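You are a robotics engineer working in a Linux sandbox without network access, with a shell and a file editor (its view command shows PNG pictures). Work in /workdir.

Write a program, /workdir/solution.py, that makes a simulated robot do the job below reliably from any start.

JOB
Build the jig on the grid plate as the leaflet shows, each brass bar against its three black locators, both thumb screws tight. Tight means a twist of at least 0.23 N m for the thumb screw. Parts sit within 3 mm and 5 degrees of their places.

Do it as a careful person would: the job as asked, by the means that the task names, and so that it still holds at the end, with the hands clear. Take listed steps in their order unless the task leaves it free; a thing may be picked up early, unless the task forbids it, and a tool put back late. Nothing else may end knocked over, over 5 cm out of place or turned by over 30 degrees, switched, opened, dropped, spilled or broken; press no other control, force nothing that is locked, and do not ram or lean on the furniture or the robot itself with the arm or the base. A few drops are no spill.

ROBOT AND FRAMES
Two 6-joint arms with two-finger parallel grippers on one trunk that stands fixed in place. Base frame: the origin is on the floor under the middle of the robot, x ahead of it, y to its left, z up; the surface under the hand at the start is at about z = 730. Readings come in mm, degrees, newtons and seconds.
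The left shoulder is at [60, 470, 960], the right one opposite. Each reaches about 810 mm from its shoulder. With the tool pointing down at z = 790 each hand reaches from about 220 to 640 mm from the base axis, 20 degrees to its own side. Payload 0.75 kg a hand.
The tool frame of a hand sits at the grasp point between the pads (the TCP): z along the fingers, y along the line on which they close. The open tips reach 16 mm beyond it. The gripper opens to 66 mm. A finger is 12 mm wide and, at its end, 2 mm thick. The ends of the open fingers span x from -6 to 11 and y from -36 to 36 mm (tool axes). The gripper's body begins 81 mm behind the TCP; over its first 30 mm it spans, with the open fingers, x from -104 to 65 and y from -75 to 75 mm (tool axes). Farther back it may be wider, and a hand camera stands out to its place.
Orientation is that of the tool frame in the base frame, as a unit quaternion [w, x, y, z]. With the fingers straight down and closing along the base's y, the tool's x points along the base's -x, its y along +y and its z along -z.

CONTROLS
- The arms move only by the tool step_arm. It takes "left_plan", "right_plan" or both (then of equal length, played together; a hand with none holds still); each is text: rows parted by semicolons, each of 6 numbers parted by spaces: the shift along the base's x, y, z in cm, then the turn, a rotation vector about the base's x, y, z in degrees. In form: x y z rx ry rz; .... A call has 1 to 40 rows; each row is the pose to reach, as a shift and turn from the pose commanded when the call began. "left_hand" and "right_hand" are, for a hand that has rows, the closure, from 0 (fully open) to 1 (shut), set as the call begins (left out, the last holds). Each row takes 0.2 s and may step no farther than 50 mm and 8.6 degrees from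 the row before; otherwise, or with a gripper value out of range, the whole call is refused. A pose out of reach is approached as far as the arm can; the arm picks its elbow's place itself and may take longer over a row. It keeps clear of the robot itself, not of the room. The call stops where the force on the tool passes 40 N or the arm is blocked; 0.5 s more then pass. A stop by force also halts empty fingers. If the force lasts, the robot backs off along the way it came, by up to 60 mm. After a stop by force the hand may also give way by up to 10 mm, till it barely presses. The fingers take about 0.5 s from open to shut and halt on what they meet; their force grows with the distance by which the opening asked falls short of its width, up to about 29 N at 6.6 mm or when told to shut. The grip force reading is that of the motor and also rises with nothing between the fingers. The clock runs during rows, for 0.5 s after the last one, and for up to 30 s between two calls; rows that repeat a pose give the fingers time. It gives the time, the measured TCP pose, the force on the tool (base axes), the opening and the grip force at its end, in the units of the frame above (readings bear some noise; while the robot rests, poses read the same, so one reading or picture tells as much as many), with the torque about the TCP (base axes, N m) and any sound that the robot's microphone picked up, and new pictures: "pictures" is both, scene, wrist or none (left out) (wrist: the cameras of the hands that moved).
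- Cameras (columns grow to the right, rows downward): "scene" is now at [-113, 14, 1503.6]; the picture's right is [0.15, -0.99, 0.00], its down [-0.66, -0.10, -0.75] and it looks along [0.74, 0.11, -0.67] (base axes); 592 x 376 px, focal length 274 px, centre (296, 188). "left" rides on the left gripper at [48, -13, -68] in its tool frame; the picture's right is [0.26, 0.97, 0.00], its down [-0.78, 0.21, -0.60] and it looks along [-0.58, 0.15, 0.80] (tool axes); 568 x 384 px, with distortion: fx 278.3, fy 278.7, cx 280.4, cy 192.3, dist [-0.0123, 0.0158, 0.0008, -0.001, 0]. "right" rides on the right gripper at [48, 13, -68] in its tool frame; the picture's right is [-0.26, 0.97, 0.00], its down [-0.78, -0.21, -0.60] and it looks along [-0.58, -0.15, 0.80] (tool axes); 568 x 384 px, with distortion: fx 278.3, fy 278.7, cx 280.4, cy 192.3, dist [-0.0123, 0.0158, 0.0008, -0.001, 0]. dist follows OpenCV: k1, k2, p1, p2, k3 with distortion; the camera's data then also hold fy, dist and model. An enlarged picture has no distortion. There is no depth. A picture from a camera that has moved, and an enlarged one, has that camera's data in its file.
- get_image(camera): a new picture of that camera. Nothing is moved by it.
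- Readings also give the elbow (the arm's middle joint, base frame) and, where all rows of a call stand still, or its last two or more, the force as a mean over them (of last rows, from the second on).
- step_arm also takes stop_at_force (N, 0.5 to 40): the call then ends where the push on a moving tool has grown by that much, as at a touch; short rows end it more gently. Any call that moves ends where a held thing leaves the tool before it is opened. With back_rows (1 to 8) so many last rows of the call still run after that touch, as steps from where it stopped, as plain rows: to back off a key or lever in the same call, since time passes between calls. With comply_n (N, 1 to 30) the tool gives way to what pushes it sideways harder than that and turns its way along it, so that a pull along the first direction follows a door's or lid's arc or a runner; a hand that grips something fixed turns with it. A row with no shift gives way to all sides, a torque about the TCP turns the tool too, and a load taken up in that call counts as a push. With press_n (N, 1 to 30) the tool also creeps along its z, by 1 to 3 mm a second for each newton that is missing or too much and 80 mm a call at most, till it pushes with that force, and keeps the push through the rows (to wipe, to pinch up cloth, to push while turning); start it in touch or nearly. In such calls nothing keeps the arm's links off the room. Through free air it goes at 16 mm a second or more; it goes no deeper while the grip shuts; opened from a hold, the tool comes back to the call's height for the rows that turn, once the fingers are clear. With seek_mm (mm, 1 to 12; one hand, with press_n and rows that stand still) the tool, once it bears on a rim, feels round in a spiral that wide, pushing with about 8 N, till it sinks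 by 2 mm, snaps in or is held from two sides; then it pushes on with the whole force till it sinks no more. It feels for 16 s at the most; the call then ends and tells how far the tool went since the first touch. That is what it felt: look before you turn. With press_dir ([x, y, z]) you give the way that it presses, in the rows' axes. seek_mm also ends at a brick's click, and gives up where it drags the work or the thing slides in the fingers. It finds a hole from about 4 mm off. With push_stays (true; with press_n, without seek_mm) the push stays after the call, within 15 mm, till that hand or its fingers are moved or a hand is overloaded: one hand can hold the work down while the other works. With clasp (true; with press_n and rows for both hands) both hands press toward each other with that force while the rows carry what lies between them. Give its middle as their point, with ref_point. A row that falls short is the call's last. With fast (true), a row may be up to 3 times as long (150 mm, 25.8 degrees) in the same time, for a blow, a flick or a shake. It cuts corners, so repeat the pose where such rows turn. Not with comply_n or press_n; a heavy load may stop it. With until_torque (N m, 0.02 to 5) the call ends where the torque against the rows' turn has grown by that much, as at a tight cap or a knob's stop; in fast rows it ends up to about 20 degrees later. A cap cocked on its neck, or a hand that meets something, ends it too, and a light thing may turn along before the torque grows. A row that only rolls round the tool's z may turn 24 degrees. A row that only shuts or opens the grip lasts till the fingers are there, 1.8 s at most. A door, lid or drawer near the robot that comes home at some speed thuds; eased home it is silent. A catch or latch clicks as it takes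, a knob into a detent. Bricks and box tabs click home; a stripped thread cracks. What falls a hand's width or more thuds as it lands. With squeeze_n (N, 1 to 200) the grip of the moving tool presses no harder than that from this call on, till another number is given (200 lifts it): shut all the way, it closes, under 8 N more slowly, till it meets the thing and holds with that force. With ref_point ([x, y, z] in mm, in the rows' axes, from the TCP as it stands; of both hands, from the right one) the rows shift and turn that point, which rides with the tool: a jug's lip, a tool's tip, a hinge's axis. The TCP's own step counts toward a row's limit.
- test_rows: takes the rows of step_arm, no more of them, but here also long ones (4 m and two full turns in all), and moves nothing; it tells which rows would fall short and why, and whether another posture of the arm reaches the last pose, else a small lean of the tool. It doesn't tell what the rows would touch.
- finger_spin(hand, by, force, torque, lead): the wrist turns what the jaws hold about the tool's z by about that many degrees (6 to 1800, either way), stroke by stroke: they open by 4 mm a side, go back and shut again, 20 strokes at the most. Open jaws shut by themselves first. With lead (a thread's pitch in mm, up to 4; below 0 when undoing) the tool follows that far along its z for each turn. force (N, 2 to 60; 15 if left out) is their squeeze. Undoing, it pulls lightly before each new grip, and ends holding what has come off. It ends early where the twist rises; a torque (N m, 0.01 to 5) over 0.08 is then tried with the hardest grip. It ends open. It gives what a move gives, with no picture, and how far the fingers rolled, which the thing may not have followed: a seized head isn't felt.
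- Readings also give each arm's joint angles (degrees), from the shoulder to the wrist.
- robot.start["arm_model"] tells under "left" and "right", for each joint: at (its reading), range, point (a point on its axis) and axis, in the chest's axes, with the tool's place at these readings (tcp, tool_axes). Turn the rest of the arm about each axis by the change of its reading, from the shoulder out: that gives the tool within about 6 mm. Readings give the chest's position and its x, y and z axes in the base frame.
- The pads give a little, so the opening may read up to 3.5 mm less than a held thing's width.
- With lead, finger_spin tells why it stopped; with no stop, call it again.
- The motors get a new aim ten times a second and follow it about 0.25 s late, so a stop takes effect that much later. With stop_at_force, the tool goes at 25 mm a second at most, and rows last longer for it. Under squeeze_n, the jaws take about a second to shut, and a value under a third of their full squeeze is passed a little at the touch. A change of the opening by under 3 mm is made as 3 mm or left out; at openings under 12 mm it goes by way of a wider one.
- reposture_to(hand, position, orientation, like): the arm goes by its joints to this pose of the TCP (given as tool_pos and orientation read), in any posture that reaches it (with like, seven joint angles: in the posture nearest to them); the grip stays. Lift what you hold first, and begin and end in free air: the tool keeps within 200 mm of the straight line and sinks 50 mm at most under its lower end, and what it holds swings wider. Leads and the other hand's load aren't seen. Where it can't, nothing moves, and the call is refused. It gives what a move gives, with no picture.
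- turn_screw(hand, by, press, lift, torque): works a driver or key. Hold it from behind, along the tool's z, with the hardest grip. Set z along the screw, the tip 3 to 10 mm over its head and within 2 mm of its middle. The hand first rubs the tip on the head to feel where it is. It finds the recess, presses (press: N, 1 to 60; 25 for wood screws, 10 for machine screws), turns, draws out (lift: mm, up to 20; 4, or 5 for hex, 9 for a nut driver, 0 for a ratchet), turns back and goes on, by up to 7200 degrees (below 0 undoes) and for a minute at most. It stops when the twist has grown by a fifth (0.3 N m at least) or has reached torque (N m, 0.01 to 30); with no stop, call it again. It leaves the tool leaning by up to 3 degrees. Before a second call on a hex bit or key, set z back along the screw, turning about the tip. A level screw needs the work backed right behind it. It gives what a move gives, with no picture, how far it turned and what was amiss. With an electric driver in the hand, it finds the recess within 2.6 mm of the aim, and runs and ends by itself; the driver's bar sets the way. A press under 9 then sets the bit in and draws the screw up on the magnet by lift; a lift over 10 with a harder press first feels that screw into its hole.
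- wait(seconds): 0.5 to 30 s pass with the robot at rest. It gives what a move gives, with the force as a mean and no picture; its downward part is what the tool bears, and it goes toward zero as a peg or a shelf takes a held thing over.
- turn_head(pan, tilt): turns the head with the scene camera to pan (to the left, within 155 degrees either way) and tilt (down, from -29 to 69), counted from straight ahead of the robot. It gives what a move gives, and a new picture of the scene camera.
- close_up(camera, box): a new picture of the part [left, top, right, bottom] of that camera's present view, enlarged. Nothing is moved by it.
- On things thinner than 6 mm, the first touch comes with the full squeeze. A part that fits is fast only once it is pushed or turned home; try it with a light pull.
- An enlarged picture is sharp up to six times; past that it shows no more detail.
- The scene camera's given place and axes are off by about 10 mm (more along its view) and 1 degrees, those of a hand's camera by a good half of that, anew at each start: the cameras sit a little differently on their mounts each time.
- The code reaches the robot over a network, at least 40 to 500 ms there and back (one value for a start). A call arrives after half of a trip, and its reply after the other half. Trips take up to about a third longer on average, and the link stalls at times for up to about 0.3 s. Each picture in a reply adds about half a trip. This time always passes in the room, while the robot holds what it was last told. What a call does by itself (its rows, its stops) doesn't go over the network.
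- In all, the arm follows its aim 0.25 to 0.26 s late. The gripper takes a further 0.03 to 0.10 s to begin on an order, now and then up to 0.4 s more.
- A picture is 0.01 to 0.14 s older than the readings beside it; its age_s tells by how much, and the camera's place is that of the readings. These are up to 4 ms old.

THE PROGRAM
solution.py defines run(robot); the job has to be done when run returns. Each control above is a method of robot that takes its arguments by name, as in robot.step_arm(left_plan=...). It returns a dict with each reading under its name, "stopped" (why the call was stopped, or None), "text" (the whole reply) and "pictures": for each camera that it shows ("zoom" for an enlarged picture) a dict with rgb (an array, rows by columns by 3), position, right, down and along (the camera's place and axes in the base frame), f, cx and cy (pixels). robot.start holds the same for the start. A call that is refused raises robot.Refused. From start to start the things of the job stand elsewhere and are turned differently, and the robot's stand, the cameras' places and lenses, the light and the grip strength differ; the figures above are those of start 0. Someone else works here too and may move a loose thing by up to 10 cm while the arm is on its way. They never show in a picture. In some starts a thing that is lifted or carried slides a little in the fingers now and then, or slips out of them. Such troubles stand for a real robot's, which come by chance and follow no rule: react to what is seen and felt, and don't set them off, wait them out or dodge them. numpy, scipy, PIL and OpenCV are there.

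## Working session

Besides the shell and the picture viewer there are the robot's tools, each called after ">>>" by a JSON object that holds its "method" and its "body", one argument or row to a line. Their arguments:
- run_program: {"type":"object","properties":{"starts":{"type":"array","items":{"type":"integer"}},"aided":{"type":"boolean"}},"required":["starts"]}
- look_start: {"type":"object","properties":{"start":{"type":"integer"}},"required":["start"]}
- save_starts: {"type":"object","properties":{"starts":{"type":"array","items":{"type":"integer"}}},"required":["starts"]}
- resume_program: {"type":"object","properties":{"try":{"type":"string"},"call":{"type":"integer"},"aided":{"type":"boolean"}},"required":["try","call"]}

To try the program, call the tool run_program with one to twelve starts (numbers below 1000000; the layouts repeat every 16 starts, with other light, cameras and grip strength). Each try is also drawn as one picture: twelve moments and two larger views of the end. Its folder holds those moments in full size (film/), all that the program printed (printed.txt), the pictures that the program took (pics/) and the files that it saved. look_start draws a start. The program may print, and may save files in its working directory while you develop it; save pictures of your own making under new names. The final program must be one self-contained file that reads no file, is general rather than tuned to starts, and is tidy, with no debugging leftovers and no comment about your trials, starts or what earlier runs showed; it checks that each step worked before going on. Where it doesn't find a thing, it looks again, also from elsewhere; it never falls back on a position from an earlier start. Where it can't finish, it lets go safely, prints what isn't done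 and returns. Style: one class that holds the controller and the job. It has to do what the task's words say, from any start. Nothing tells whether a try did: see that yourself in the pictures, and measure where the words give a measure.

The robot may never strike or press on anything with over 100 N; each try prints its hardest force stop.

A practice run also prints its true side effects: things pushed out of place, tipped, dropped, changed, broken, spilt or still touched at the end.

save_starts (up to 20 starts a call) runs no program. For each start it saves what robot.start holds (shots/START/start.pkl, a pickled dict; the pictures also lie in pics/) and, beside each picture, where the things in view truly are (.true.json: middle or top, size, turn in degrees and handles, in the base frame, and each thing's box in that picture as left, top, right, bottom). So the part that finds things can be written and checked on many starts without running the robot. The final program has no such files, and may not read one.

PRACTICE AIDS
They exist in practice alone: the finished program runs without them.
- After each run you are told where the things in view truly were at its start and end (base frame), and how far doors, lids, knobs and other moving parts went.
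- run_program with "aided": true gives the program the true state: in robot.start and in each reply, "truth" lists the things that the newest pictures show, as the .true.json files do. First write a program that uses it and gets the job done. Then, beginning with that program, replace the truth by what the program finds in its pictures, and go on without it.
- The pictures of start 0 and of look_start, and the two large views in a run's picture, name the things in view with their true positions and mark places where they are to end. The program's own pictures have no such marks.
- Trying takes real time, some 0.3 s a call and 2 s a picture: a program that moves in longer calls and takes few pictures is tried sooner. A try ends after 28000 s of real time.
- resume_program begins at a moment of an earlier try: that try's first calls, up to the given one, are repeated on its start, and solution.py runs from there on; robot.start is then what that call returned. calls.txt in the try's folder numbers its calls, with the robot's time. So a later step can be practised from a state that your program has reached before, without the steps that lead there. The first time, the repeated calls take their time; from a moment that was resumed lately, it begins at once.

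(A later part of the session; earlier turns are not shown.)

```bash
cd /workdir && cat src/a_geometry.py src/b_shapes.py src/e_grips.py src/f_job.py
```

```text
"""Builds the two-station jig on the grid plate.

Lengths are in mm, angles in radians. The world frame is the plate's: origin in the middle of its
top, x away from the red stripe, y to the left. Poses are 4 x 4 matrices.
"""
from functools import cache
from operator import attrgetter, itemgetter
from types import SimpleNamespace as Record

import cv2
import numpy as np
from scipy.ndimage import gaussian_filter1d
from scipy.optimize import least_squares
from scipy.sparse.csgraph import dijkstra
from scipy.spatial import ConvexHull, cKDTree
from scipy.spatial.transform import Rotation

DEG = np.pi / 180
X, Y, Z = np.eye(3)


# ---------------------------------------------------------------- poses

def spin(axis, angle):
    """Rotation matrices about a coordinate axis (0, 1 or 2)."""
    matrix = np.zeros(np.shape(angle) + (3, 3))
    i, j = (axis + 1) % 3, (axis + 2) % 3
    matrix[..., axis, axis] = 1
    matrix[..., i, i] = matrix[..., j, j] = np.cos(angle)
    matrix[..., j, i] = np.sin(angle)
    matrix[..., i, j] = -np.sin(angle)
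    return matrix


def frame(rotation=np.eye(3), origin=(0, 0, 0)):
    pose = np.zeros(np.broadcast_shapes(np.shape(rotation)[:-2], np.shape(origin)[:-1]) + (4, 4))
    pose[..., :3, :3], pose[..., :3, 3], pose[..., 3, 3] = rotation, origin, 1
    return pose


def inverse(pose):
    back = np.swapaxes(pose[..., :3, :3], -1, -2)
    return frame(back, -(back @ pose[..., :3, 3:])[..., 0])


def carry(pose, points):
    """Points (n x 3) taken along by a pose, or by each of many poses."""
    return np.asarray(points) @ np.swapaxes(pose[..., :3, :3], -1, -2) + pose[..., None, :3, 3]


def shifted(pose, offset):
    return frame(pose[..., :3, :3], pose[..., :3, 3] + offset)


def nudged(pose, twist):
    """The pose shifted by twist[:3] and turned about its own origin by twist[3:]."""
    return frame(Rotation.from_rotvec(twist[3:]).as_matrix() @ pose[:3, :3], pose[:3, 3] + twist[:3])


def twist_to(goal, pose):
    turn = Rotation.from_matrix(goal[:3, :3] @ pose[:3, :3].T).as_rotvec()
    return np.r_[goal[:3, 3] - pose[:3, 3], turn]


def length(vector):
    return np.linalg.norm(vector, axis=-1)


def unit(vector):
    return vector / (length(vector)[..., None] + 1e-12)


def heading(vector):
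    return np.arctan2(vector[..., 1], vector[..., 0])


def wrap(angle, period=2 * np.pi):
    return (angle + period / 2) % period - period / 2


def ramp(value, low, high):
    return np.clip((value - low) / (high - low), 0, 1)


def pointing(position, azimuth, tilt):
    """Tool pose with level jaws, the fingers leaning by tilt from straight down toward azimuth."""
    return frame(spin(2, azimuth) @ spin(1, np.pi - tilt), position)


def mesh(*ranges):
    return [axis.ravel() for axis in np.meshgrid(*ranges, indexing="ij")]


# ---------------------------------------------------------------- the arms

UPPER_ARM, FOREARM, HAND = np.array([59.55, 0, 300]), 300.0, 199.7
ELBOW_STRAIGHT = np.arctan2(UPPER_ARM[0], UPPER_ARM[2])
JOINT_LOW = np.array([-120, -98, 21, -174, 6, -174]) * DEG
JOINT_HIGH = np.array([120, 71, 150, 174, 122, 174]) * DEG
READ_JOINTS = [0, 1, 3, 4, 5, 6]


def links(sign, q):
    """Turn of the shoulder, upper arm, forearm, rolled forearm and hand."""
    q = np.moveaxis(q, -1, 0)
    waist = spin(2, sign * q[0])
    forearm = waist @ spin(1, q[1] + q[2] - np.pi / 2)
    rolled = forearm @ spin(0, sign * q[3])
    hand = rolled @ spin(1, q[4]) @ spin(0, sign * q[5]) @ spin(1, np.pi / 2)
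    return waist, waist @ spin(1, q[1]), forearm, rolled, hand


def forward(sign, q):
    """Tool pose relative to the shoulder; sign is -1 for the left arm and 1 for the right."""
    _, upper, forearm, _, hand = links(sign, q)
    return frame(hand, upper @ UPPER_ARM + forearm[..., 0] * FOREARM + hand[..., 2] * HAND)


def jacobian(sign, q):
    waist, upper, forearm, rolled, hand = links(sign, q)
    axes = np.array([sign * Z, waist[:, 1], waist[:, 1], sign * forearm[:, 0], rolled[:, 1], sign * hand[:, 2]])
    from_wrist = hand[:, 2] * HAND
    from_elbow = from_wrist + forearm[:, 0] * FOREARM
    levers = [from_elbow + upper @ UPPER_ARM] * 2 + [from_elbow] + [from_wrist] * 3
    return np.vstack([np.cross(axes, levers).T, axes.T])


def backward(sign, pose):
    """Joint angles for tool poses relative to the shoulder, with the elbow up and the wrist pitch positive."""
    wrist = pose[..., :3, 3] - HAND * pose[..., :3, 2]
    upper = length(UPPER_ARM)
    bend = np.arccos(np.clip((length(wrist) ** 2 - upper ** 2 - FOREARM ** 2) / (2 * upper * FOREARM), -1, 1))
    slope = np.arctan2(length(wrist[..., :2]), wrist[..., 2])
    lift = slope - np.arctan2(FOREARM * np.sin(bend), upper + FOREARM * np.cos(bend)) - ELBOW_STRAIGHT
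    elbow = bend + ELBOW_STRAIGHT
    rest = (spin(1, np.pi / 2 - lift - elbow) @ spin(2, -heading(wrist)) @ pose[..., :3, :3]
            @ spin(1, -np.pi / 2))
    roll = np.arctan2(rest[..., 1, 0], -rest[..., 2, 0])
    pitch = np.arccos(np.clip(rest[..., 0, 0], -1, 1))
    turn = np.arctan2(rest[..., 0, 1], rest[..., 0, 2])
    return np.stack([sign * heading(wrist), lift, elbow, sign * roll, pitch, sign * turn], -1)


def sag_and_friction(sign, q):
    """How far each joint's aim must lead it: against gravity, and against friction on top of that."""
    _, upper, forearm, _, hand = links(sign, q)
    out = spin(2, sign * q[0])[:, 0] / 1000
    levers = np.array([upper @ UPPER_ARM, forearm[:, 0] * FOREARM, hand[:, 2] * HAND]) @ out
    on_shoulder, on_elbow = levers @ [1, 0.55, 0.15], levers @ [0, 1, 0.3]
    on_wrist = jacobian(sign, q)[2, 3:5] / 1000
    sag = [0, -0.055 - 3.217 * on_shoulder, 0.087 - 2.16 * on_elbow, 4 * on_wrist[0], 1.6 * on_wrist[1], 0]
    friction = [0.31, 0.155 + 1.6 * abs(on_shoulder), 0.43, 0.22, 0.08, 0.4]
    return np.array(sag) * DEG, np.array(friction) * DEG


# ---------------------------------------------------------------- shapes

def solid(points, colour, rough=None, skin=None):
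    """A convex piece: its corners, bounding planes, points spread over its surface and a ball round it."""
    points = np.array(points, float)
    planes = np.unique(ConvexHull(points if rough is None else rough).equations.round(4) + 0.0, axis=0)
    middle = (points.min(0) + points.max(0)) / 2
    return Record(points=points, planes=planes, colour=colour, skin=skin, middle=middle,
                  radius=length(points - middle).max(), hides=True)


def rings(profile, count):
    angle = np.arange(count) * 2 * np.pi / count
    return np.vstack([np.c_[r * np.cos(angle), r * np.sin(angle), np.full(count, z)] for z, r in profile])


def spread(low, high, pitch):
    return np.linspace(low, high, 2 + int(abs(high - low) / pitch))


def cylinder(diameter, low, high, colour, foot=0.3, top=1.2):
    r = diameter / 2
    skin = np.vstack([rings([(z, r) for z in spread(low, high, 6)], 14), rings([(low, r / 2), (high, r / 2)], 5)])
    return solid(rings([(low, r - foot), (low + foot, r), (high - top, r), (high, r - top)], 48), colour,
                 rings([(low, r), (high, r)], 18), skin)


def sphere(diameter, height, colour):
    def points(count):
        angle = np.linspace(0.15, np.pi - 0.15, count // 2)
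        return rings(np.c_[height + np.cos(angle) * diameter / 2, np.sin(angle) * diameter / 2], count)
    return solid(points(32), colour, points(12), points(10))


def shell(x, y, z, pitch):
    """Points on the faces of a box."""
    points = np.transpose(mesh(*(spread(*span, pitch) for span in (x, y, z))))
    return points[((points == points.min(0)) | (points == points.max(0))).any(1)]


def box(x, y, z, colour, pitch=None):
    return solid(np.transpose(mesh(x, y, z)), colour, skin=pitch and shell(x, y, z, pitch))


def peg(diameter, height, colour, *extra):
    return [cylinder(diameter, 0, height, colour), cylinder(9.8, -PIN, 0.4, "steel", 1.0, 0.1), *extra]


def part_kind(name, count, pieces, width, is_round=True):
    """A kind of part. The jaws take its first piece, of that width; the ends of that piece are drawn too."""
    body, skin = pieces[0], np.vstack([piece.skin for piece in pieces])
    low, high = body.skin[:, 2].min(), body.skin[:, 2].max()
    ends = [body.points[abs(body.points[:, 2] - end) < 1.6] for end in (low, high)]
    ends = [Record(points=end, colour=body.colour, hides=False) for end in ends]
    volumes = [ConvexHull(piece.points).volume for piece in pieces]
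    return Record(name=name, count=count, pieces=pieces, drawn=pieces + ends, width=width, is_round=is_round,
                  skin=skin, low=low, high=high, foot=skin[:, 2].min(), middle=body.middle, colour=body.colour,
                  radius=length(skin - body.middle).max(), hover=max(40, 25 - skin[:, 2].min()),
                  balance=np.average([piece.middle for piece in pieces], 0, volumes))


PIN = 12.0
STRAP_CORNERS = [(x * end, y, z) for end in (-1, 1) for y in (-12, 12) for x, z in ((40, 0), (40, 7.5), (30, 12))]
BAR = part_kind("brass bar", 2, [box((-50, 50), (-16, 16), (0, 16), "brass", 7)], 32, False)
STRAP = part_kind("strap", 2, [solid(STRAP_CORNERS, "orange", skin=shell((-40, 40), (-12, 12), (0, 12), 7))],
                  24, False)
STRAP.drawn += [Record(points=rings([(z, 4.5)], 32), colour="hole", hides=False) for z in (0, 12)]
PAD = part_kind("pad", 4, peg(22, 12, "blue"), 22)
POST = part_kind("heel post", 2, peg(20, 28, "green"), 20)
RED_PIN = part_kind("red pin", 1, peg(18, 40, "red"), 18)
BALL = part_kind("datum ball", 1, peg(20, 14, "brass", cylinder(7.5, 13.6, 22, "steel", 0.1, 0.1),
                                      sphere(16, 28, "steel")), 20)
LOCATOR = part_kind("locator", 6, peg(28, 26, "black"), 28)
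SCREW = part_kind("thumb screw", 2, [cylinder(30.2, 6, 20, "steel", 0.7, 1.5), cylinder(7.5, -46, 0.4, "steel", 0.8, 0.1),
                                     cylinder(16, 0, 6.4, "steel", 0.3, 0.1)], 30)
SCREW.drawn += [Record(points=rings([(SCREW.high, 13.6)], 48), colour="steel", hides=False)]
KINDS = [BAR, STRAP, PAD, POST, RED_PIN, BALL, LOCATOR, SCREW]

TABLE_TOP, BOARD_TOP, RACK_TOP, BLOCK_TOP = -32.0, -20.0, -6.0, 11.0
FIXTURES = [box((-400, 420), (-700, 700), (-90, TABLE_TOP), "table"),
            box((-99, 221), (-400, 400), (-60, BOARD_TOP), "wood"),
            box((-85, 85), (-145, 145), (-60, 0), "grey"),
            box((228, 330), (-230, 230), (-60, 300), "leaflet")]
for _side in (-1, 1):
    FIXTURES += [box((-81, -41), (170 * _side, 390 * _side), (-60, RACK_TOP), "white"),
                 box((-19, 21), (170 * _side, 330 * _side), (-60, RACK_TOP), "white"),
                 box((-19, 21), (350 * _side, 390 * _side), (-60, BLOCK_TOP), "white"),
                 box((-93, -66), (126 * _side, 153 * _side), (-60, -12), "black"),
                 box((66, 93), (126 * _side, 153 * _side), (-60, -12), "black")]
STRIPE = box((-87, -72), (-112, 112), (-16, 1), "red")
PLATE_HOLES = np.transpose(mesh(np.arange(-2, 3) * 30.0, np.arange(-4, 5) * 30.0, [0]))
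RACK_HOLES = np.array([(x, y * side, RACK_TOP) for side in (-1, 1) for x, count in ((-61, 4), (1, 3))
                       for y in 190 + 60 * np.arange(count)])
BLOCK_HOLES = np.array([(1, 370 * side, BLOCK_TOP) for side in (-1, 1)])
HOLES = np.vstack([PLATE_HOLES, RACK_HOLES])
RINGED_HOLES = {"blue": np.transpose(mesh([-30, 30], [-60, 60], [0])), "brass": np.transpose(mesh([0], [-90, 90], [0]))}
SCREW_SEATS = np.vstack([BLOCK_HOLES + 15 * Z, HOLES + 32 * Z, RINGED_HOLES["brass"] + 42 * Z])
BORES = HOLES - 0.6 * Z  # where the holes look dark, below their chamfers
ORIGIN = np.eye(4)

# Sections of a finger: z in the tool frame, its span along x, and along y from the jaw's place outward.
FINGER = [(16, (-1.7, 8.2), (0.1, 1.6)), (-12, (-11.6, 13.8), (2.9, 14.1)), (-30, (-18, 18), (4.7, 22)),
          (-81, (-32, 30), (4.7, 40))]
KNUCKLE = [(-27, (8, 24), (2, 30)), (-48, (8, 31), (2, 32))]


def finger_pieces(opening, sections=FINGER):
    return [solid([(x, side * (opening / 2 + y), z) for z, xs, ys in pair for x in xs for y in ys], "finger")
            for pair in zip(sections, sections[1:]) for side in (-1, 1)]


HAND_BODY = np.vstack([shell((-22, 22), (-75, 75), (-105, -81), 16), shell((-32, 32), (-40, 40), (-200, -81), 24),
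                       shell((-104, -40), (-24, 24), (-145, -101), 16),
                       carry(frame(spin(1, -36 * DEG), (54, 0, -77)), shell((-12, 12), (-28, 28), (-13, 11), 10))])


def finger_points(opening):
    """Points on the faces of both fingers."""
    points = []
    for sections, pitch in ((FINGER[:2], 5), (FINGER[1:], 12), (KNUCKLE, 12)):
        table = np.array([(z, *xs, *ys) for z, xs, ys in sections])[::-1]
        for z in spread(table[0, 0], table[-1, 0], pitch):
            x0, x1, y0, y1 = (np.interp(z, table[:, 0], column) for column in table.T[1:])
            points.append(np.transpose(mesh([x0, (x0 + x1) / 2, x1], [y0 + opening / 2, y1 + opening / 2], [z])))
    return np.vstack([np.vstack(points), np.vstack(points) * [1, -1, 1]])


def distance(points, bodies, far=30.0):
    """From each point to the nearest of the bodies (pieces and pose), at most far; below 0 inside."""
    flat = points.reshape(-1, 3)
    nearest, low, high = np.full(len(flat), far), flat.min(0) - far, flat.max(0) + far
    for pieces, pose in bodies:
        for piece in pieces:
            corners = carry(pose, piece.points)
            first, last = corners.min(0), corners.max(0)
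            if (first < high).all() and (last > low).all():
                near = np.flatnonzero(flat[:, 2] < last[2] + far)
                for axis in (0, 1):
                    near = near[abs(2 * flat[near, axis] - first[axis] - last[axis]) < last[axis] - first[axis] + 2 * far]
                planes = piece.planes @ inverse(pose)
                gaps = (planes[:, :3] @ flat[near].T + planes[:, 3:]).max(0)
                nearest[near] = np.minimum(nearest[near], gaps)
    return nearest.reshape(points.shape[:-1])


def cast(eye, ways, pieces, pose, grow=0.0):
    """How far rays from the eye go till they meet a piece, which one (-1 for none) and its normal there."""
    start, ways = (eye - pose[:3, 3]) @ pose[:3, :3], ways @ pose[:3, :3]
    depth, which, normals = np.full(len(ways), np.inf), np.full(len(ways), -1), np.zeros(ways.shape)
    for index, piece in enumerate(pieces):
        toward = piece.middle - start
        near = np.flatnonzero(toward @ toward - (ways @ toward) ** 2 < (piece.radius + 2 * grow + 0.1) ** 2)
        rate = piece.planes[:, :3] @ ways[near].T + 1e-12
        reach = (grow - piece.planes[:, :3] @ start - piece.planes[:, 3])[:, None] / rate
        entries = np.where(rate < 0, reach, 0)
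        enter, leave = entries.max(0), np.where(rate > 0, reach, np.inf).min(0)
        hit = (enter < leave) & (enter < depth[near])
        depth[near[hit]], which[near[hit]] = enter[hit], index
        normals[near[hit]] = piece.planes[entries[:, hit].argmax(0), :3]
    return depth, which, normals @ pose[:3, :3].T


def hidden(eye, points, bodies, grow=0.0):
    """Which points the bodies, grown by some millimetres, hide from the eye."""
    covered, ways, span = np.zeros(len(points), bool), unit(points - eye), length(points - eye)
    for pieces, pose in bodies:
        covered |= cast(eye, ways, pieces, pose, grow)[0] < span - 0.7 - 2 * grow
    return covered


# ---------------------------------------------------------------- holds

PINCH = np.array([3, 0, 9.0])


def spins(kind):
    """The turns about its own z that leave a part looking the same."""
    return frame(spin(2, np.arange(0, 360, 10 if kind.is_round else 180) * DEG))


def upper_side(part):
    """By how many quarter turns a long part is rolled over."""
    return 0 if part.kind.is_round else round(np.arccos(np.clip(part.pose[2, 2], -1, 1)) / (90 * DEG))


def span(kind, hold):
    """How wide the part is between the jaws."""
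    return kind.width if kind.is_round or abs(hold[2, 1]) < 0.7 else kind.high


@cache
def grips(name, side=0):
    """Poses of the tool in the frame of a part, with the PINCH point in it, and how poorly each holds."""
    kind = next(kind for kind in KINDS if kind.name == name)
    if kind.is_round:
        tilts = np.r_[np.arange(-170, -60, 10), np.arange(-60, 60, 5), np.arange(60, 181, 10)] * DEG
        tilt, place, back = mesh(tilts, np.arange(kind.high, kind.low - 1, -max(2, kind.high / 8)), [0, 2.5])
        tilt, place, back = (values[(back == 0) | (abs(np.sin(tilt)) > 0.5)] for values in (tilt, place, back))
        poses = pointing(np.outer(place, Z), 0, tilt) @ frame(origin=-PINCH - np.outer(back, Z))
        face = np.outer(np.arange(kind.low + 0.25, kind.high - 1, 0.5), Z)
        enough, cost = 26, 2.0 * (tilt < 0) * (tilt > -70 * DEG) + ((place - kind.middle[2]) / 20) ** 2 + 0.3 * back
    else:
        upright, top = frame(spin(0, -side * 90 * DEG), kind.middle), (kind.width if side == 1 else kind.high) / 2
        tilt, place, height = mesh(np.arange(-55, 56, 5) * DEG, np.arange(-32, 33, 4), top - np.arange(0, 7, 2))
        poses = upright @ pointing(np.outer(place, X) + np.outer(height, Z), 0, tilt) @ frame(origin=-PINCH)
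        face = carry(upright, np.transpose(mesh(np.arange(-35, 36), [0], np.arange(0.5 - top, top))))
        enough, cost = 130, (place / (9 if kind is BAR else 20)) ** 2 + 1.0 * (tilt < 0)
    x, _, z = np.moveaxis(carry(inverse(poses), face), -1, 0)
    on_pad = (z < 16) & (z > -4) & (abs(x - 3) < 5 + 0.2 * (16 - z))
    share = np.minimum(on_pad.sum(1) / enough, 1)
    usable = (share > 0.4) & (cost < 9)
    return poses[usable], (cost + 6 * (1 - share) ** 2)[usable]


def lies_at(part, pose, within, angle):
    """Whether the part has that pose, or one that looks the same."""
    turn = pose[:3, :3].T @ part.pose[:3, :3]
    upright = turn[2, 2] > np.cos(angle)
    aligned = part.kind.is_round or abs(turn[0, 0]) > np.cos(angle)
    return upright and aligned and length(part.pose[:3, 3] - pose[:3, 3]) < within


def touching(kind, turn, spot):
    """The pose of a part, so turned, with its middle over the spot and its lowest point level with it."""
    return frame(turn, spot - turn @ kind.middle - ((kind.skin - kind.middle) @ turn[2]).min() * Z)


def resting_poses(kind, spot, side=0):
    """Ways to put a part down at a spot, each with the risk that it doesn't stay so.

    A long part that is rolled over is left leaning on an edge, from where it falls the right way up.
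    """
    if kind.is_round:
        lean, stance = spin(1, (77 if kind is SCREW else 90) * DEG), "askew"
    else:
        lean, stance = [(np.eye(3), "level"), (spin(0, 52 * DEG), "falling"), (spin(1, 76 * DEG), "falling")][side]
    turns = [(spin(2, yaw) @ lean, stance, 1.0) for yaw in np.arange(0, 180 if stance == "level" else 360, 30) * DEG]
    if kind.is_round and kind is not SCREW:
        turns.append((np.eye(3), "level", 1.5))
    return [Record(pose=touching(kind, turn, spot), stance=stance, risk=risk) for turn, stance, risk in turns]


# ---------------------------------------------------------------- the leaflet

TIGHT = 0.23  # N m


def leaflet_steps():
    """The places of the parts, step by step; within a step, those farthest from the robot come first."""
    def slots(kind, x, y, z=0, yaw=0):
        return [Record(kind=kind, pose=frame(spin(2, yaw), (x, side * y, z)), part=None, done=False, failures=0,
                       stance="seated" if kind.is_round else "level") for side in ((1, -1) if y else (1,))]
    return [slots(PAD, 30, 60) + slots(PAD, -30, 60),
            slots(LOCATOR, 60, 60) + slots(LOCATOR, 30, 30) + slots(LOCATOR, -30, 30),
            slots(RED_PIN, 60, 0) + slots(BALL, -60, 0) + slots(POST, 0, 120),
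            slots(BAR, -4, 60, 12), slots(STRAP, 0, 90, 28, np.pi / 2), slots(SCREW, 0, 90, 40)]
```

```bash
cd /workdir && cat src/m_control.py src/n_plan.py
```

```text
class Failed(Exception):
    """A step did not work; the caller may try it again."""


class Blocked(Failed):
    """A move ended early because of the force on the tool."""


MISHAPS = (Failed, ValueError, IndexError, cv2.error)


class JigBuilder:
    """Drives the arms, finds the parts and builds the jig."""

    PARK = np.array([-25, -28, 118, 0, 90, -25]) * DEG
    JOINT_STEP = np.array([8, 7, 7, 16, 14, 20]) * DEG
    PROBES = 1.3 * np.array([(0, 0), (0, 0), (1, 0), (-1, 0), (2, 0), (0, 1), (0, -1), (1, 1), (1, -1), (3, 0),
                             (-1, 1), (-1, -1), (-2, 0), (2, 1), (2, -1)])
    LEARNING = np.array([0.5, 0.5, 0.5, 0.3, 0.3, 0.3])
    ERROR_SPREAD = np.r_[np.array([1, 1, 1, 3, 3, 5]) * DEG, 20, 20, 20, np.array([0.5, 0.5, 2]) * DEG,
                         5, 5, 5, [0.4 * DEG] * 3]

    def __init__(self, robot):
        self.robot = robot
        self.reply = robot.start
        self.arms = [self.make_arm(name, sign) for name, sign in (("left", -1), ("right", 1))]
        self.scene = None
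        self.deck = ([box((-400, 170), (-700, 700), (0, 835), "robot")], ORIGIN)
        self.parts = []
        self.steps = leaflet_steps()
        self.strictness = 1.0

    def make_arm(self, name, sign):
        start = self.robot.start
        shoulder = np.add(start["arm_model"][name]["point"][1], start["chest position"])
        arm = Record(name=name, sign=sign, shoulder=shoulder, mount=frame(origin=shoulder), zero=np.zeros(6),
                     tip=np.eye(4), errors=np.zeros(18), sightings=[], white=None, way=np.zeros(6), held=None)
        arm.limits = (np.array(start["arm_model"][name]["range"])[READ_JOINTS] + [0.6, -0.6]).T * DEG
        self.read(arm)
        arm.aim = arm.q + sag_and_friction(sign, arm.q)[0]
        arm.lens = arm.given_lens = inverse(self.tool(arm)) @ camera_pose(start["pictures"][name])
        return arm

    # ------------------------------------------------------------ moving

    def read(self, arm):
        """Takes the joint angles from the last reply, refined by the tool pose that it gives."""
        q = np.array(self.reply[arm.name + "_joint angles"])[READ_JOINTS] * DEG
        turn = Rotation.from_quat(np.roll(self.reply[arm.name + "_orientation"], -1)).as_matrix()
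        miss = twist_to(frame(turn, self.reply[arm.name + "_tool_pos"] - arm.shoulder), forward(arm.sign, q))
        weights = 1 / np.array([0.12] * 3 + [0.001] * 3)
        rows = np.vstack([jacobian(arm.sign, q) * weights[:, None], np.eye(6) / 0.0007])
        arm.q = q + np.linalg.lstsq(rows, np.r_[miss * weights, np.zeros(6)], rcond=None)[0]
        arm.opening = max(self.reply[arm.name + "_gripper_width"], 0.0)

    @staticmethod
    def tool_at(arm, q):
        return arm.mount @ forward(arm.sign, q + arm.zero) @ arm.tip

    def tool(self, arm):
        return self.tool_at(arm, arm.q)

    @staticmethod
    def joints_for(arm, pose):
        return backward(arm.sign, inverse(arm.mount) @ pose @ inverse(arm.tip)) - arm.zero

    @staticmethod
    def joint_room(arm, q):
        """How far the joints are from their limits and from a straight elbow or wrist."""
        room = np.minimum(np.minimum(q, q + arm.zero) - JOINT_LOW, JOINT_HIGH - q)
        return room.min(-1)

    def send(self, arm, aims, opening=None, **options):
        """Plays joint aims as rows, cut finer where they are too long; says whether all were in reach."""
        start, rows, pending = forward(arm.sign, arm.aim), [arm.aim], list(np.clip(aims, *arm.limits))
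        while pending:
            step = twist_to(forward(arm.sign, pending[0]), forward(arm.sign, rows[-1]))
            if length(step[:3]) > 60 or length(step[3:]) > 20 * DEG:
                pending.insert(0, (rows[-1] + pending[0]) / 2)
            else:
                rows.append(pending.pop(0))
                if length(step[:3]) > 49 or length(step[3:]) > 8.4 * DEG:
                    options["fast"] = True
        rows = rows[1:]
        if len(rows) > 40:
            half = len(rows) // 2
            self.send(arm, rows[:half], opening)
            return self.send(arm, rows[half:], **options)
        twists = [twist_to(forward(arm.sign, row), start) / [10, 10, 10, DEG, DEG, DEG] for row in rows]
        options[arm.name + "_plan"] = ";".join(" ".join("%.4f" % value for value in twist) for twist in twists)
        if opening is not None:
            options[arm.name + "_hand"] = float(np.clip(1 - opening / 66, 0, 1))
        try:
            self.reply = self.robot.step_arm(**options)
        except self.robot.Refused as refusal:
            raise Failed("a move was refused: %s" % refusal)
        self.read(arm)
        arm.aim = rows[-1]
        stopped = self.reply["stopped"]
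        whole = not stopped and "out of reach" not in self.reply["text"]
        if not whole:
            arm.aim, arm.way = arm.q + sag_and_friction(arm.sign, arm.q)[0], np.zeros(6)
        if stopped:
            raise (Blocked if "force on the tool" in stopped else Failed)("the %s arm was %s" % (arm.name, stopped))
        return whole

    def follow(self, arm, path, wait=0, hold=0, learn=True, **options):
        """Runs through joint postures, the aims leading by sag and friction, with still rows before and after."""
        aims, last = [arm.aim] * wait, arm.q
        for q in path:
            arm.way = np.where(abs(q - last) > 0.01 * DEG, np.sign(q - last), arm.way)
            sag, friction = sag_and_friction(arm.sign, q)
            aims.append(q + sag + arm.way * friction)
            last = q
        whole = self.send(arm, aims + aims[-1:] * hold, **options)
        if whole and learn:
            arm.aim = arm.aim + self.LEARNING * (arm.q - last)
        return whole

    def swing(self, arm, postures, pace=1.0, **options):
        """Goes through the postures, straight in the joints, starting and ending gently."""
        points = np.vstack([arm.q, *postures])
        fine = np.vstack([np.linspace(a, b, 8, endpoint=False) for a, b in zip(points, points[1:])] + [points[-1]])
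        poses = forward(arm.sign, fine)
        steps = np.array([twist_to(b, a) for a, b in zip(poses, poses[1:])])
        rows = [length(steps[:, :3]) / 45, length(steps[:, 3:]) / (13 * DEG),
                (abs(np.diff(fine, axis=0)) / self.JOINT_STEP).max(1)]
        cost = np.r_[0, np.cumsum(np.max(rows, 0) + 1e-6)]
        count = int(cost[-1] / pace + 2.7)
        speed = np.minimum(np.minimum(np.arange(count) + 1, count - np.arange(count)) ** 1.5, 5)
        marks = np.cumsum(speed) / speed.sum() * cost[-1]
        return self.follow(arm, np.transpose([np.interp(marks, cost, joint) for joint in fine.T]), **options)

    def line(self, arm, start, goal):
        """Postures along a straight move of the tool."""
        twist = twist_to(goal, start)
        count = 1 + int(max(length(twist[:3]) / 12, length(twist[3:]) / (6 * DEG)))
        return self.joints_for(arm, np.array([nudged(start, twist * (i + 1) / count) for i in range(count)]))

    def glide(self, arm, *goals, pace=0.4, **options):
        poses = [self.tool(arm), *goals]
        return self.swing(arm, [self.line(arm, a, b) for a, b in zip(poses, poses[1:])], pace, **options)

    # ------------------------------------------------------------ cameras

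    def scene_view(self, region):
        """A sharp picture of the region (world points), pieced together from enlargements."""
        scene = self.scene
        pixels = project(scene, region)
        size = np.array(scene.rgb.shape[1::-1])
        zoom = int(np.clip(round(1050 / scene.f), 2, 6))
        low, high = np.maximum(np.floor(pixels.min(0)), 0), np.minimum(np.ceil(pixels.max(0)), size)
        tile = size // zoom
        counts = np.ceil((high - low) / (tile - 2)).astype(int)
        view = Record(f=scene.f * zoom, centre=(scene.centre - low) * zoom, pose=scene.pose,
                      rgb=np.zeros((*((high - low)[::-1] * zoom).astype(int), 3), np.float32))
        for index in np.transpose(mesh(*map(range, counts))):
            corner = np.minimum(np.maximum(low + index * (tile - 2) - 1, 0), size - tile)
            reply = self.robot.close_up(camera="scene", box=[int(v) for v in (*corner, *(corner + tile))])
            piece = make_view(reply["pictures"]["zoom"], scene.pose, scene.white)
            scale = view.f / piece.f
            cv2.warpAffine(piece.rgb, np.c_[scale * np.eye(2), view.centre - scale * piece.centre],
                           view.rgb.shape[1::-1], view.rgb, cv2.INTER_LINEAR, cv2.BORDER_TRANSPARENT)
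        view.blockers = []
        return view

    def hand_view(self, arm):
        """The hand camera's picture from the last reply."""
        tool = self.tool(arm)
        view = make_view(self.reply["pictures"][arm.name], tool @ arm.lens, 200 if arm.white is None else arm.white)
        view.blockers = [(finger_pieces(arm.opening) + finger_pieces(arm.opening, KNUCKLE), tool)]
        return view

    @staticmethod
    def plate_grey(view):
        spots = PLATE_HOLES + [-15, 0, 0]
        shown = in_picture(view, project(view, spots), 3) & (spots[:, 0] > -60)
        shown &= ~hidden(view.pose[:3, 3], spots, view.blockers, 2.0)
        return np.median(sample(cv2.blur(view.rgb, (3, 3)), project(view, spots[shown])), (0,))

    def find_plate(self):
        """Finds the hole grid with the scene camera, which from then on stays as it is."""
        region = np.transpose(mesh([250, 830], [-600, 600], [730]))
        for pan, tilt in ((0, 48), (0, 42), (15, 50), (-15, 50)):
            picture = self.robot.turn_head(pan=pan, tilt=tilt)["pictures"]["scene"]
            self.scene = make_view(picture, camera_pose(picture))
            self.scene.white = np.full(3, 200.0)
            view = self.scene_view(region)
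            pose = locate_grid(view, 730 - TABLE_TOP)
            if pose is not None:
                break
        else:
            raise Failed("the grid plate was not found")
        plate = view.pose @ inverse(pose)
        to_world = inverse(frame(spin(2, heading(plate[:3, 0])), plate[:3, 3]))
        for arm in self.arms:
            arm.mount = arm.first_mount = to_world @ arm.mount
        view.pose = self.scene.pose = pose
        self.deck = (self.deck[0], to_world)
        grey = self.plate_grey(view)
        self.scene.white *= grey
        view.rgb /= grey
        return view

    def add_sighting(self, arm, view, search=False):
        """Pairs the holes in a hand camera's picture with the grid's and fits the arm's errors anew."""
        holes = BORES[in_picture(view, project(view, BORES), -80 if search else 0)]
        blobs = hole_blobs(view)
        blobs = blobs[(rays(view, blobs)[:, 2] < -0.1) & (abs(on_level(view, blobs, 0)[:, :2]) < [170, 260]).all(1)]
        if len(blobs) < 8 or len(holes) < 8:
            return False
        start = search_holes(view, blobs) if search else view.pose
        _, used, paired = match_holes(view, blobs, holes, start, (5, 3, 1.5, 1))
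        if len(used) < max(8, 0.55 * len(blobs)):
            return False
        arm.sightings.append((arm.q, holes[used], (blobs[paired] - view.centre) / view.f))
        postures = np.array([sighting[0] for sighting in arm.sightings])
        points, seen = (np.vstack([sighting[k] for sighting in arm.sightings]) for k in (1, 2))
        owner = np.concatenate([np.full(len(s[1]), index) for index, s in enumerate(arm.sightings)])
        spread = np.where(owner == owner[-1], 0.3, 1.0)[:, None] / view.f

        def misfit(errors):
            values = errors * self.ERROR_SPREAD
            arm.zero, arm.mount = values[:6], nudged(arm.first_mount, values[6:12])
            arm.lens = inverse(arm.tip) @ nudged(arm.given_lens, values[12:])
            local = carry(inverse(self.tool_at(arm, postures) @ arm.lens)[owner], points[:, None])[:, 0]
            return np.r_[((local[:, :2] / local[:, 2:] - seen) / spread).ravel(), errors]

        fit = least_squares(misfit, arm.errors, max_nfev=10)
        agrees = abs(fit.x).max() < 5 and fit.fun[:2 * len(owner)].std() < 1.5
        if agrees:
            arm.errors = fit.x
        else:
            arm.sightings.pop()
        misfit(arm.errors)
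        return agrees

    def view_plate(self, arm, raised):
        """Sights the plate from several sides, from afar at first; returns the pictures that were of use."""
        outward, pictures = heading(-arm.mount[:3, 3]), []
        looks = [(30, 0, 22, 190), (60, -35, 20, 150), (40, 40, 30, 150), (130, -65, 5, 150), (230, -10, 5, 190),
                 (150, 65, 25, 170), (0, 15, 45, 110), (20, -20, 40, 80), (50, 0, 30, 70)]
        for y, swing, tilt, away in looks:
            poses = pointing([-15, -arm.sign * y, 0], outward + arm.sign * swing * DEG, (tilt + np.arange(0, 25, 3)) * DEG)
            postures = self.joints_for(arm, poses @ frame(origin=(0, 0, -away - raised)))
            postures = postures[self.joint_room(arm, postures) > 4 * DEG]
            if len(postures) and (len(arm.sightings) >= 3 or away > 140):
                self.travel(arm, postures[0], hold=2, opening=50 if len(pictures) % 2 else 66, pictures="wrist")
                view = self.hand_view(arm)
                if self.add_sighting(arm, view, search=len(arm.sightings) < 3):
                    pictures.append((self.reply["pictures"][arm.name], arm.opening, self.plate_grey(self.hand_view(arm))))
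        return pictures

    def calibrate(self, arm):
        """Learns the arm's errors from views of the plate, and where its camera sees the fingers."""
        for raised in (0, 30, 60):
            arm.sightings, arm.errors = [], np.zeros(18)
            pictures = self.view_plate(arm, raised)
            if len(pictures) >= 5:
                arm.white = 200 * np.median([grey for _, _, grey in pictures], 0)
                return self.find_fingers(arm, pictures)
        raise Failed("the %s hand's camera does not find the plate" % arm.name)

    def find_fingers(self, arm, pictures):
        poses = []
        for picture, opening, _ in pictures:
            view = make_view(picture, arm.lens, arm.white)
            view.blockers = [(finger_pieces(opening, [(z + 4, *rest) for z, *rest in FINGER[1:3]]), ORIGIN)]
            pose, support = fit_shape(finger_pieces(opening, FINGER[:2]), np.eye(4), [view],
                                      lambda pose: twist_to(pose, np.eye(4)) / ([2] * 3 + [0.2 * DEG] * 3), (9, 6, 3, 2, 2))
            poses.append(twist_to(pose, np.eye(4)))
        arm.tip = nudged(np.eye(4), np.median(poses, 0))
        arm.lens = inverse(arm.tip) @ arm.lens


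    # ------------------------------------------------------------ planning

    def obstacles(self, *but):
        """Everything that the hand must keep clear of."""
        return [(FIXTURES, ORIGIN), self.deck] + [(part.kind.pieces, part.pose) for part in self.parts
                                                  if not any(part is other for other in but)]

    def reach_cost(self, arm, tools, hover, stay, slack=0.0):
        """How awkward these tool poses and the ones above them are; infinite where out of reach."""
        low, high = (self.joints_for(arm, shifted(tools, rise * Z)) for rise in (0, hover))
        room = np.minimum(self.joint_room(arm, low), self.joint_room(arm, high))
        cost = 2.5 * ramp(room, 19 * DEG, 0) ** 2 + 4 * ramp(room, 5 * DEG, 0)
        cost += stay * ramp(abs(high - arm.q).max(-1), 0, 40 * DEG)
        return np.where((room > max(2 - slack, 0.7) * DEG) & (abs(high - low).max(-1) < 40 * DEG), cost, np.inf)

    def rate_holds(self, arm, kind, pose, holds, obstacles, stay=0.0, slack=0.0):
        """For each hold on a part in this pose: its cost, the best tool pose for it and the opening."""
        tools = pose @ spins(kind) @ holds[:, None]
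        cost, opening = 12 * tools[..., 2, 1] ** 2, np.zeros(tools.shape[:2])
        cost[(tools[..., 2, 2] > 0.04 * slack - 0.4) | (cost > 4 + slack)] = np.inf
        free = np.isfinite(cost)
        cost[free] += self.reach_cost(arm, tools[free], kind.hover, stay, slack)
        free = np.isfinite(cost)
        if free.any():
            gap = distance(carry(tools[free], HAND_BODY), obstacles, 16.0).min(1)
            cost[free] += np.where(gap > 3 - slack, (1 - gap / 16) ** 2 * 4, np.inf)
            free = np.isfinite(cost)
        if free.any():
            width, plays = span(kind, holds[0]), np.array([18, 12, 7])
            gaps = [distance(carry(tools[free], finger_points(width + play)), obstacles, 5.0).min(1)
                    for play in (*plays, 0)]
            gaps = np.minimum(gaps[:-1], gaps[-1])
            costs = np.where(gaps > 0.3 - slack, (1 - gaps / 5) ** 2 * 3, np.inf) + np.array([[0], [0.3], [1.5]])
            cost[free] += costs.min(0)
            opening[free] = width + plays[costs.argmin(0)]
        best = np.arange(len(holds)), cost.argmin(1)
        return Record(cost=cost[best], tool=tools[best], opening=opening[best])

    def free_spots(self, part):
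        """Places on the table before the board with room to put the part down, left, middle and right."""
        spots = np.transpose(mesh(np.arange(-230, -139, 15), np.arange(-390, 391, 15), [TABLE_TOP]))
        room = distance(spots + 6 * Z, [(FIXTURES[1:], ORIGIN)] + self.obstacles(part)[1:], 75.0)
        return [spots[np.argmax(room - 0.1 * length(spots[:, :2] - [-160, y]))] for y in (-260, 0, 260)]

    def plan_move(self, part, goal, rests, stay=0.0, slack=0.0):
        """The first hold of the cheapest way to bring the part to the goal, putting it down between if need be.

        The places for that are rated once and kept in the dict rests.
        """
        kind, side, obstacles = part.kind, upper_side(part), self.obstacles(part)
        holds, weakness = grips(kind.name, side)

        def rated(place, stay, slack):
            place.rates = [self.rate_holds(arm, kind, place.pose, holds, obstacles, stay, slack) for arm in self.arms]
            return place

        places = [rated(Record(pose=part.pose), stay, slack), rated(goal, 0, slack)]
        if not any(np.isfinite(rate.cost).any() for rate in places[0].rates):
            return None
        for detour in (False, True):
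            if detour:
                if side not in rests:
                    rests[side] = [rated(rest, 0, 1 if side else -0.8) for spot in self.free_spots(part)
                                   for rest in resting_poses(kind, spot, side)]
                places += [rest for rest in rests[side] if not lies_at(part, rest.pose, 30, 15 * DEG)]
            costs = np.array([[rate.cost for rate in place.rates] for place in places])
            moves = (costs[:, None] + costs + weakness).reshape(len(places), len(places), -1)
            legs = moves.min(2) + [0, 0, *(3 + place.risk for place in places[2:])]
            onward = dijkstra(np.where(np.isfinite(legs), legs + 0.01, 0).T, indices=1)
            if side:
                onward[2:] = 0
            first = 1 + np.argmin((legs[0] + onward)[1:])
            total = legs[0, first] + onward[first]
            if total < (np.inf if detour else 9 + stay):
                which, hold = divmod(moves[0, first].argmin(), len(holds))
                rate = places[0].rates[which]
                return Record(arm=self.arms[which], cost=total, tool=rate.tool[hold], opening=rate.opening[hold],
                              goal=places[first])
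        return None

    def plan_turn(self, part, stay=0.0, slack=0.0):
        """A hold askew to a long part that lies out of reach: shutting the jaws turns it to where it can be taken."""
        if part.kind.is_round:
            return None
        kind, obstacles, plans = part.kind, self.obstacles(part), []
        holds, weakness = grips(kind.name, upper_side(part))
        places = carry(holds, [PINCH])[:, 0, 0].round()
        angles = np.outer([-1, 1], [15, 25, 33, 40, 45, 50, 55]).ravel() * DEG
        for angle, place in zip(*mesh(angles, np.intersect1d(places, [-32, -24, -12, 0, 12, 24, 32]))):
            about = frame(origin=kind.middle + place * X)
            turned = nudged(part.pose @ about, np.r_[0, 0, 0, angle * Z]) @ inverse(about)
            central, pivot = abs(places) == abs(place), (part.pose @ about)[:3, 3]
            crowded = ramp(distance(carry(turned, kind.skin) + 3 * Z, obstacles).min(), 2, -10)
            for arm in self.arms:
                rate = self.rate_holds(arm, kind, turned, holds[central], obstacles, stay, slack)
                fingers = carry(rate.tool, finger_points(66))
                gap, straddle = (distance(fingers, bodies, 6.0).min(1) for bodies in (obstacles, [(kind.pieces, part.pose)]))
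                cost = rate.cost + weakness[central] + 8 * crowded + 3 * ramp(straddle, 6, 0) ** 2
                cost[(gap < 0.3) | (straddle < 1.5) | (length(carry(rate.tool, [PINCH])[:, 0] - pivot) > 20)] = np.inf
                plans.append(Record(arm=arm, cost=cost.min(), tool=rate.tool[cost.argmin()], opening=66, goal=None,
                                    turned=turned))
        plan = min(plans, key=lambda plan: plan.cost)
        return plan if np.isfinite(plan.cost) else None

    def vantage(self, spot, bearing):
        """An arm and a posture in which its camera looks down on the spot, a little from that bearing."""
        azimuths, tilts = mesh(np.arange(0, 360, 15) * DEG, np.arange(-48, 49, 8) * DEG)
        tools = pointing(spot, azimuths, tilts) @ frame(origin=(42, 0, -125))
        gaps = distance(carry(tools, np.vstack([HAND_BODY, finger_points(66)])), self.obstacles()).min(1)
        costs = [8 * length(unit((tools @ arm.lens)[:, :3, 3] - spot) - spin(2, bearing) @ spin(1, 15 * DEG) @ Z)
                 + self.reach_cost(arm, tools, 0, 1) + np.where(gaps > 20, 0, np.inf) for arm in self.arms]
        which, best = divmod(np.argmin(costs), len(tools))
        if not np.isfinite(costs[which][best]):
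            return None, None
        return self.arms[which], self.joints_for(self.arms[which], tools[best])

    def clear_way(self, arm, goal, rises):
        """The lowest way to a posture that keeps the hand and its load clear, and a pace for it."""
        points = np.vstack([HAND_BODY, finger_points(arm.opening)]
                           + ([carry(arm.held.in_hand, arm.held.kind.skin)] if arm.held else []))
        obstacles, ways = self.obstacles(arm.held), []
        for rise, tuck in zip(*mesh(rises, [0, 12])):
            lift = np.array([0, -rise - tuck, 1.5 * tuck, 0, 0, 0]) * DEG
            way = [np.minimum(q + lift, JOINT_HIGH) for q in (arm.q, goal)] * bool(rise) + [goal]
            tools = self.tool_at(arm, np.vstack([np.linspace(a, b, 14) for a, b in zip([arm.q] + way, way)]))
            gaps = distance(carry(tools, points), obstacles).min(1)
            ends = np.minimum(*(gaps[k] + 0.15 * length(tools[:, :3, 3] - tools[k, :3, 3]) for k in (0, -1)))
            ways.append(((gaps - np.minimum(ends - 3, 22)).min(), way))
            if ways[-1][0] >= 0:
                return way, 1.0
        return max(ways, key=itemgetter(0))[1], 0.6

    def travel(self, arm, goal, **options):
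        """Goes to a posture with the other arm out of the way; after a stop, once more, higher and slower."""
        for other in self.arms:
            if other is not arm and abs(other.q - self.PARK).max() > 8 * DEG:
                self.travel(other, self.PARK)
        try:
            self.swing(arm, *self.clear_way(arm, goal, [0, 4, 8, 13, 20]), **options)
        except Blocked as trouble:
            print(trouble)
            self.swing(arm, self.clear_way(arm, goal, [8, 13, 20])[0], 0.4, **options)
```

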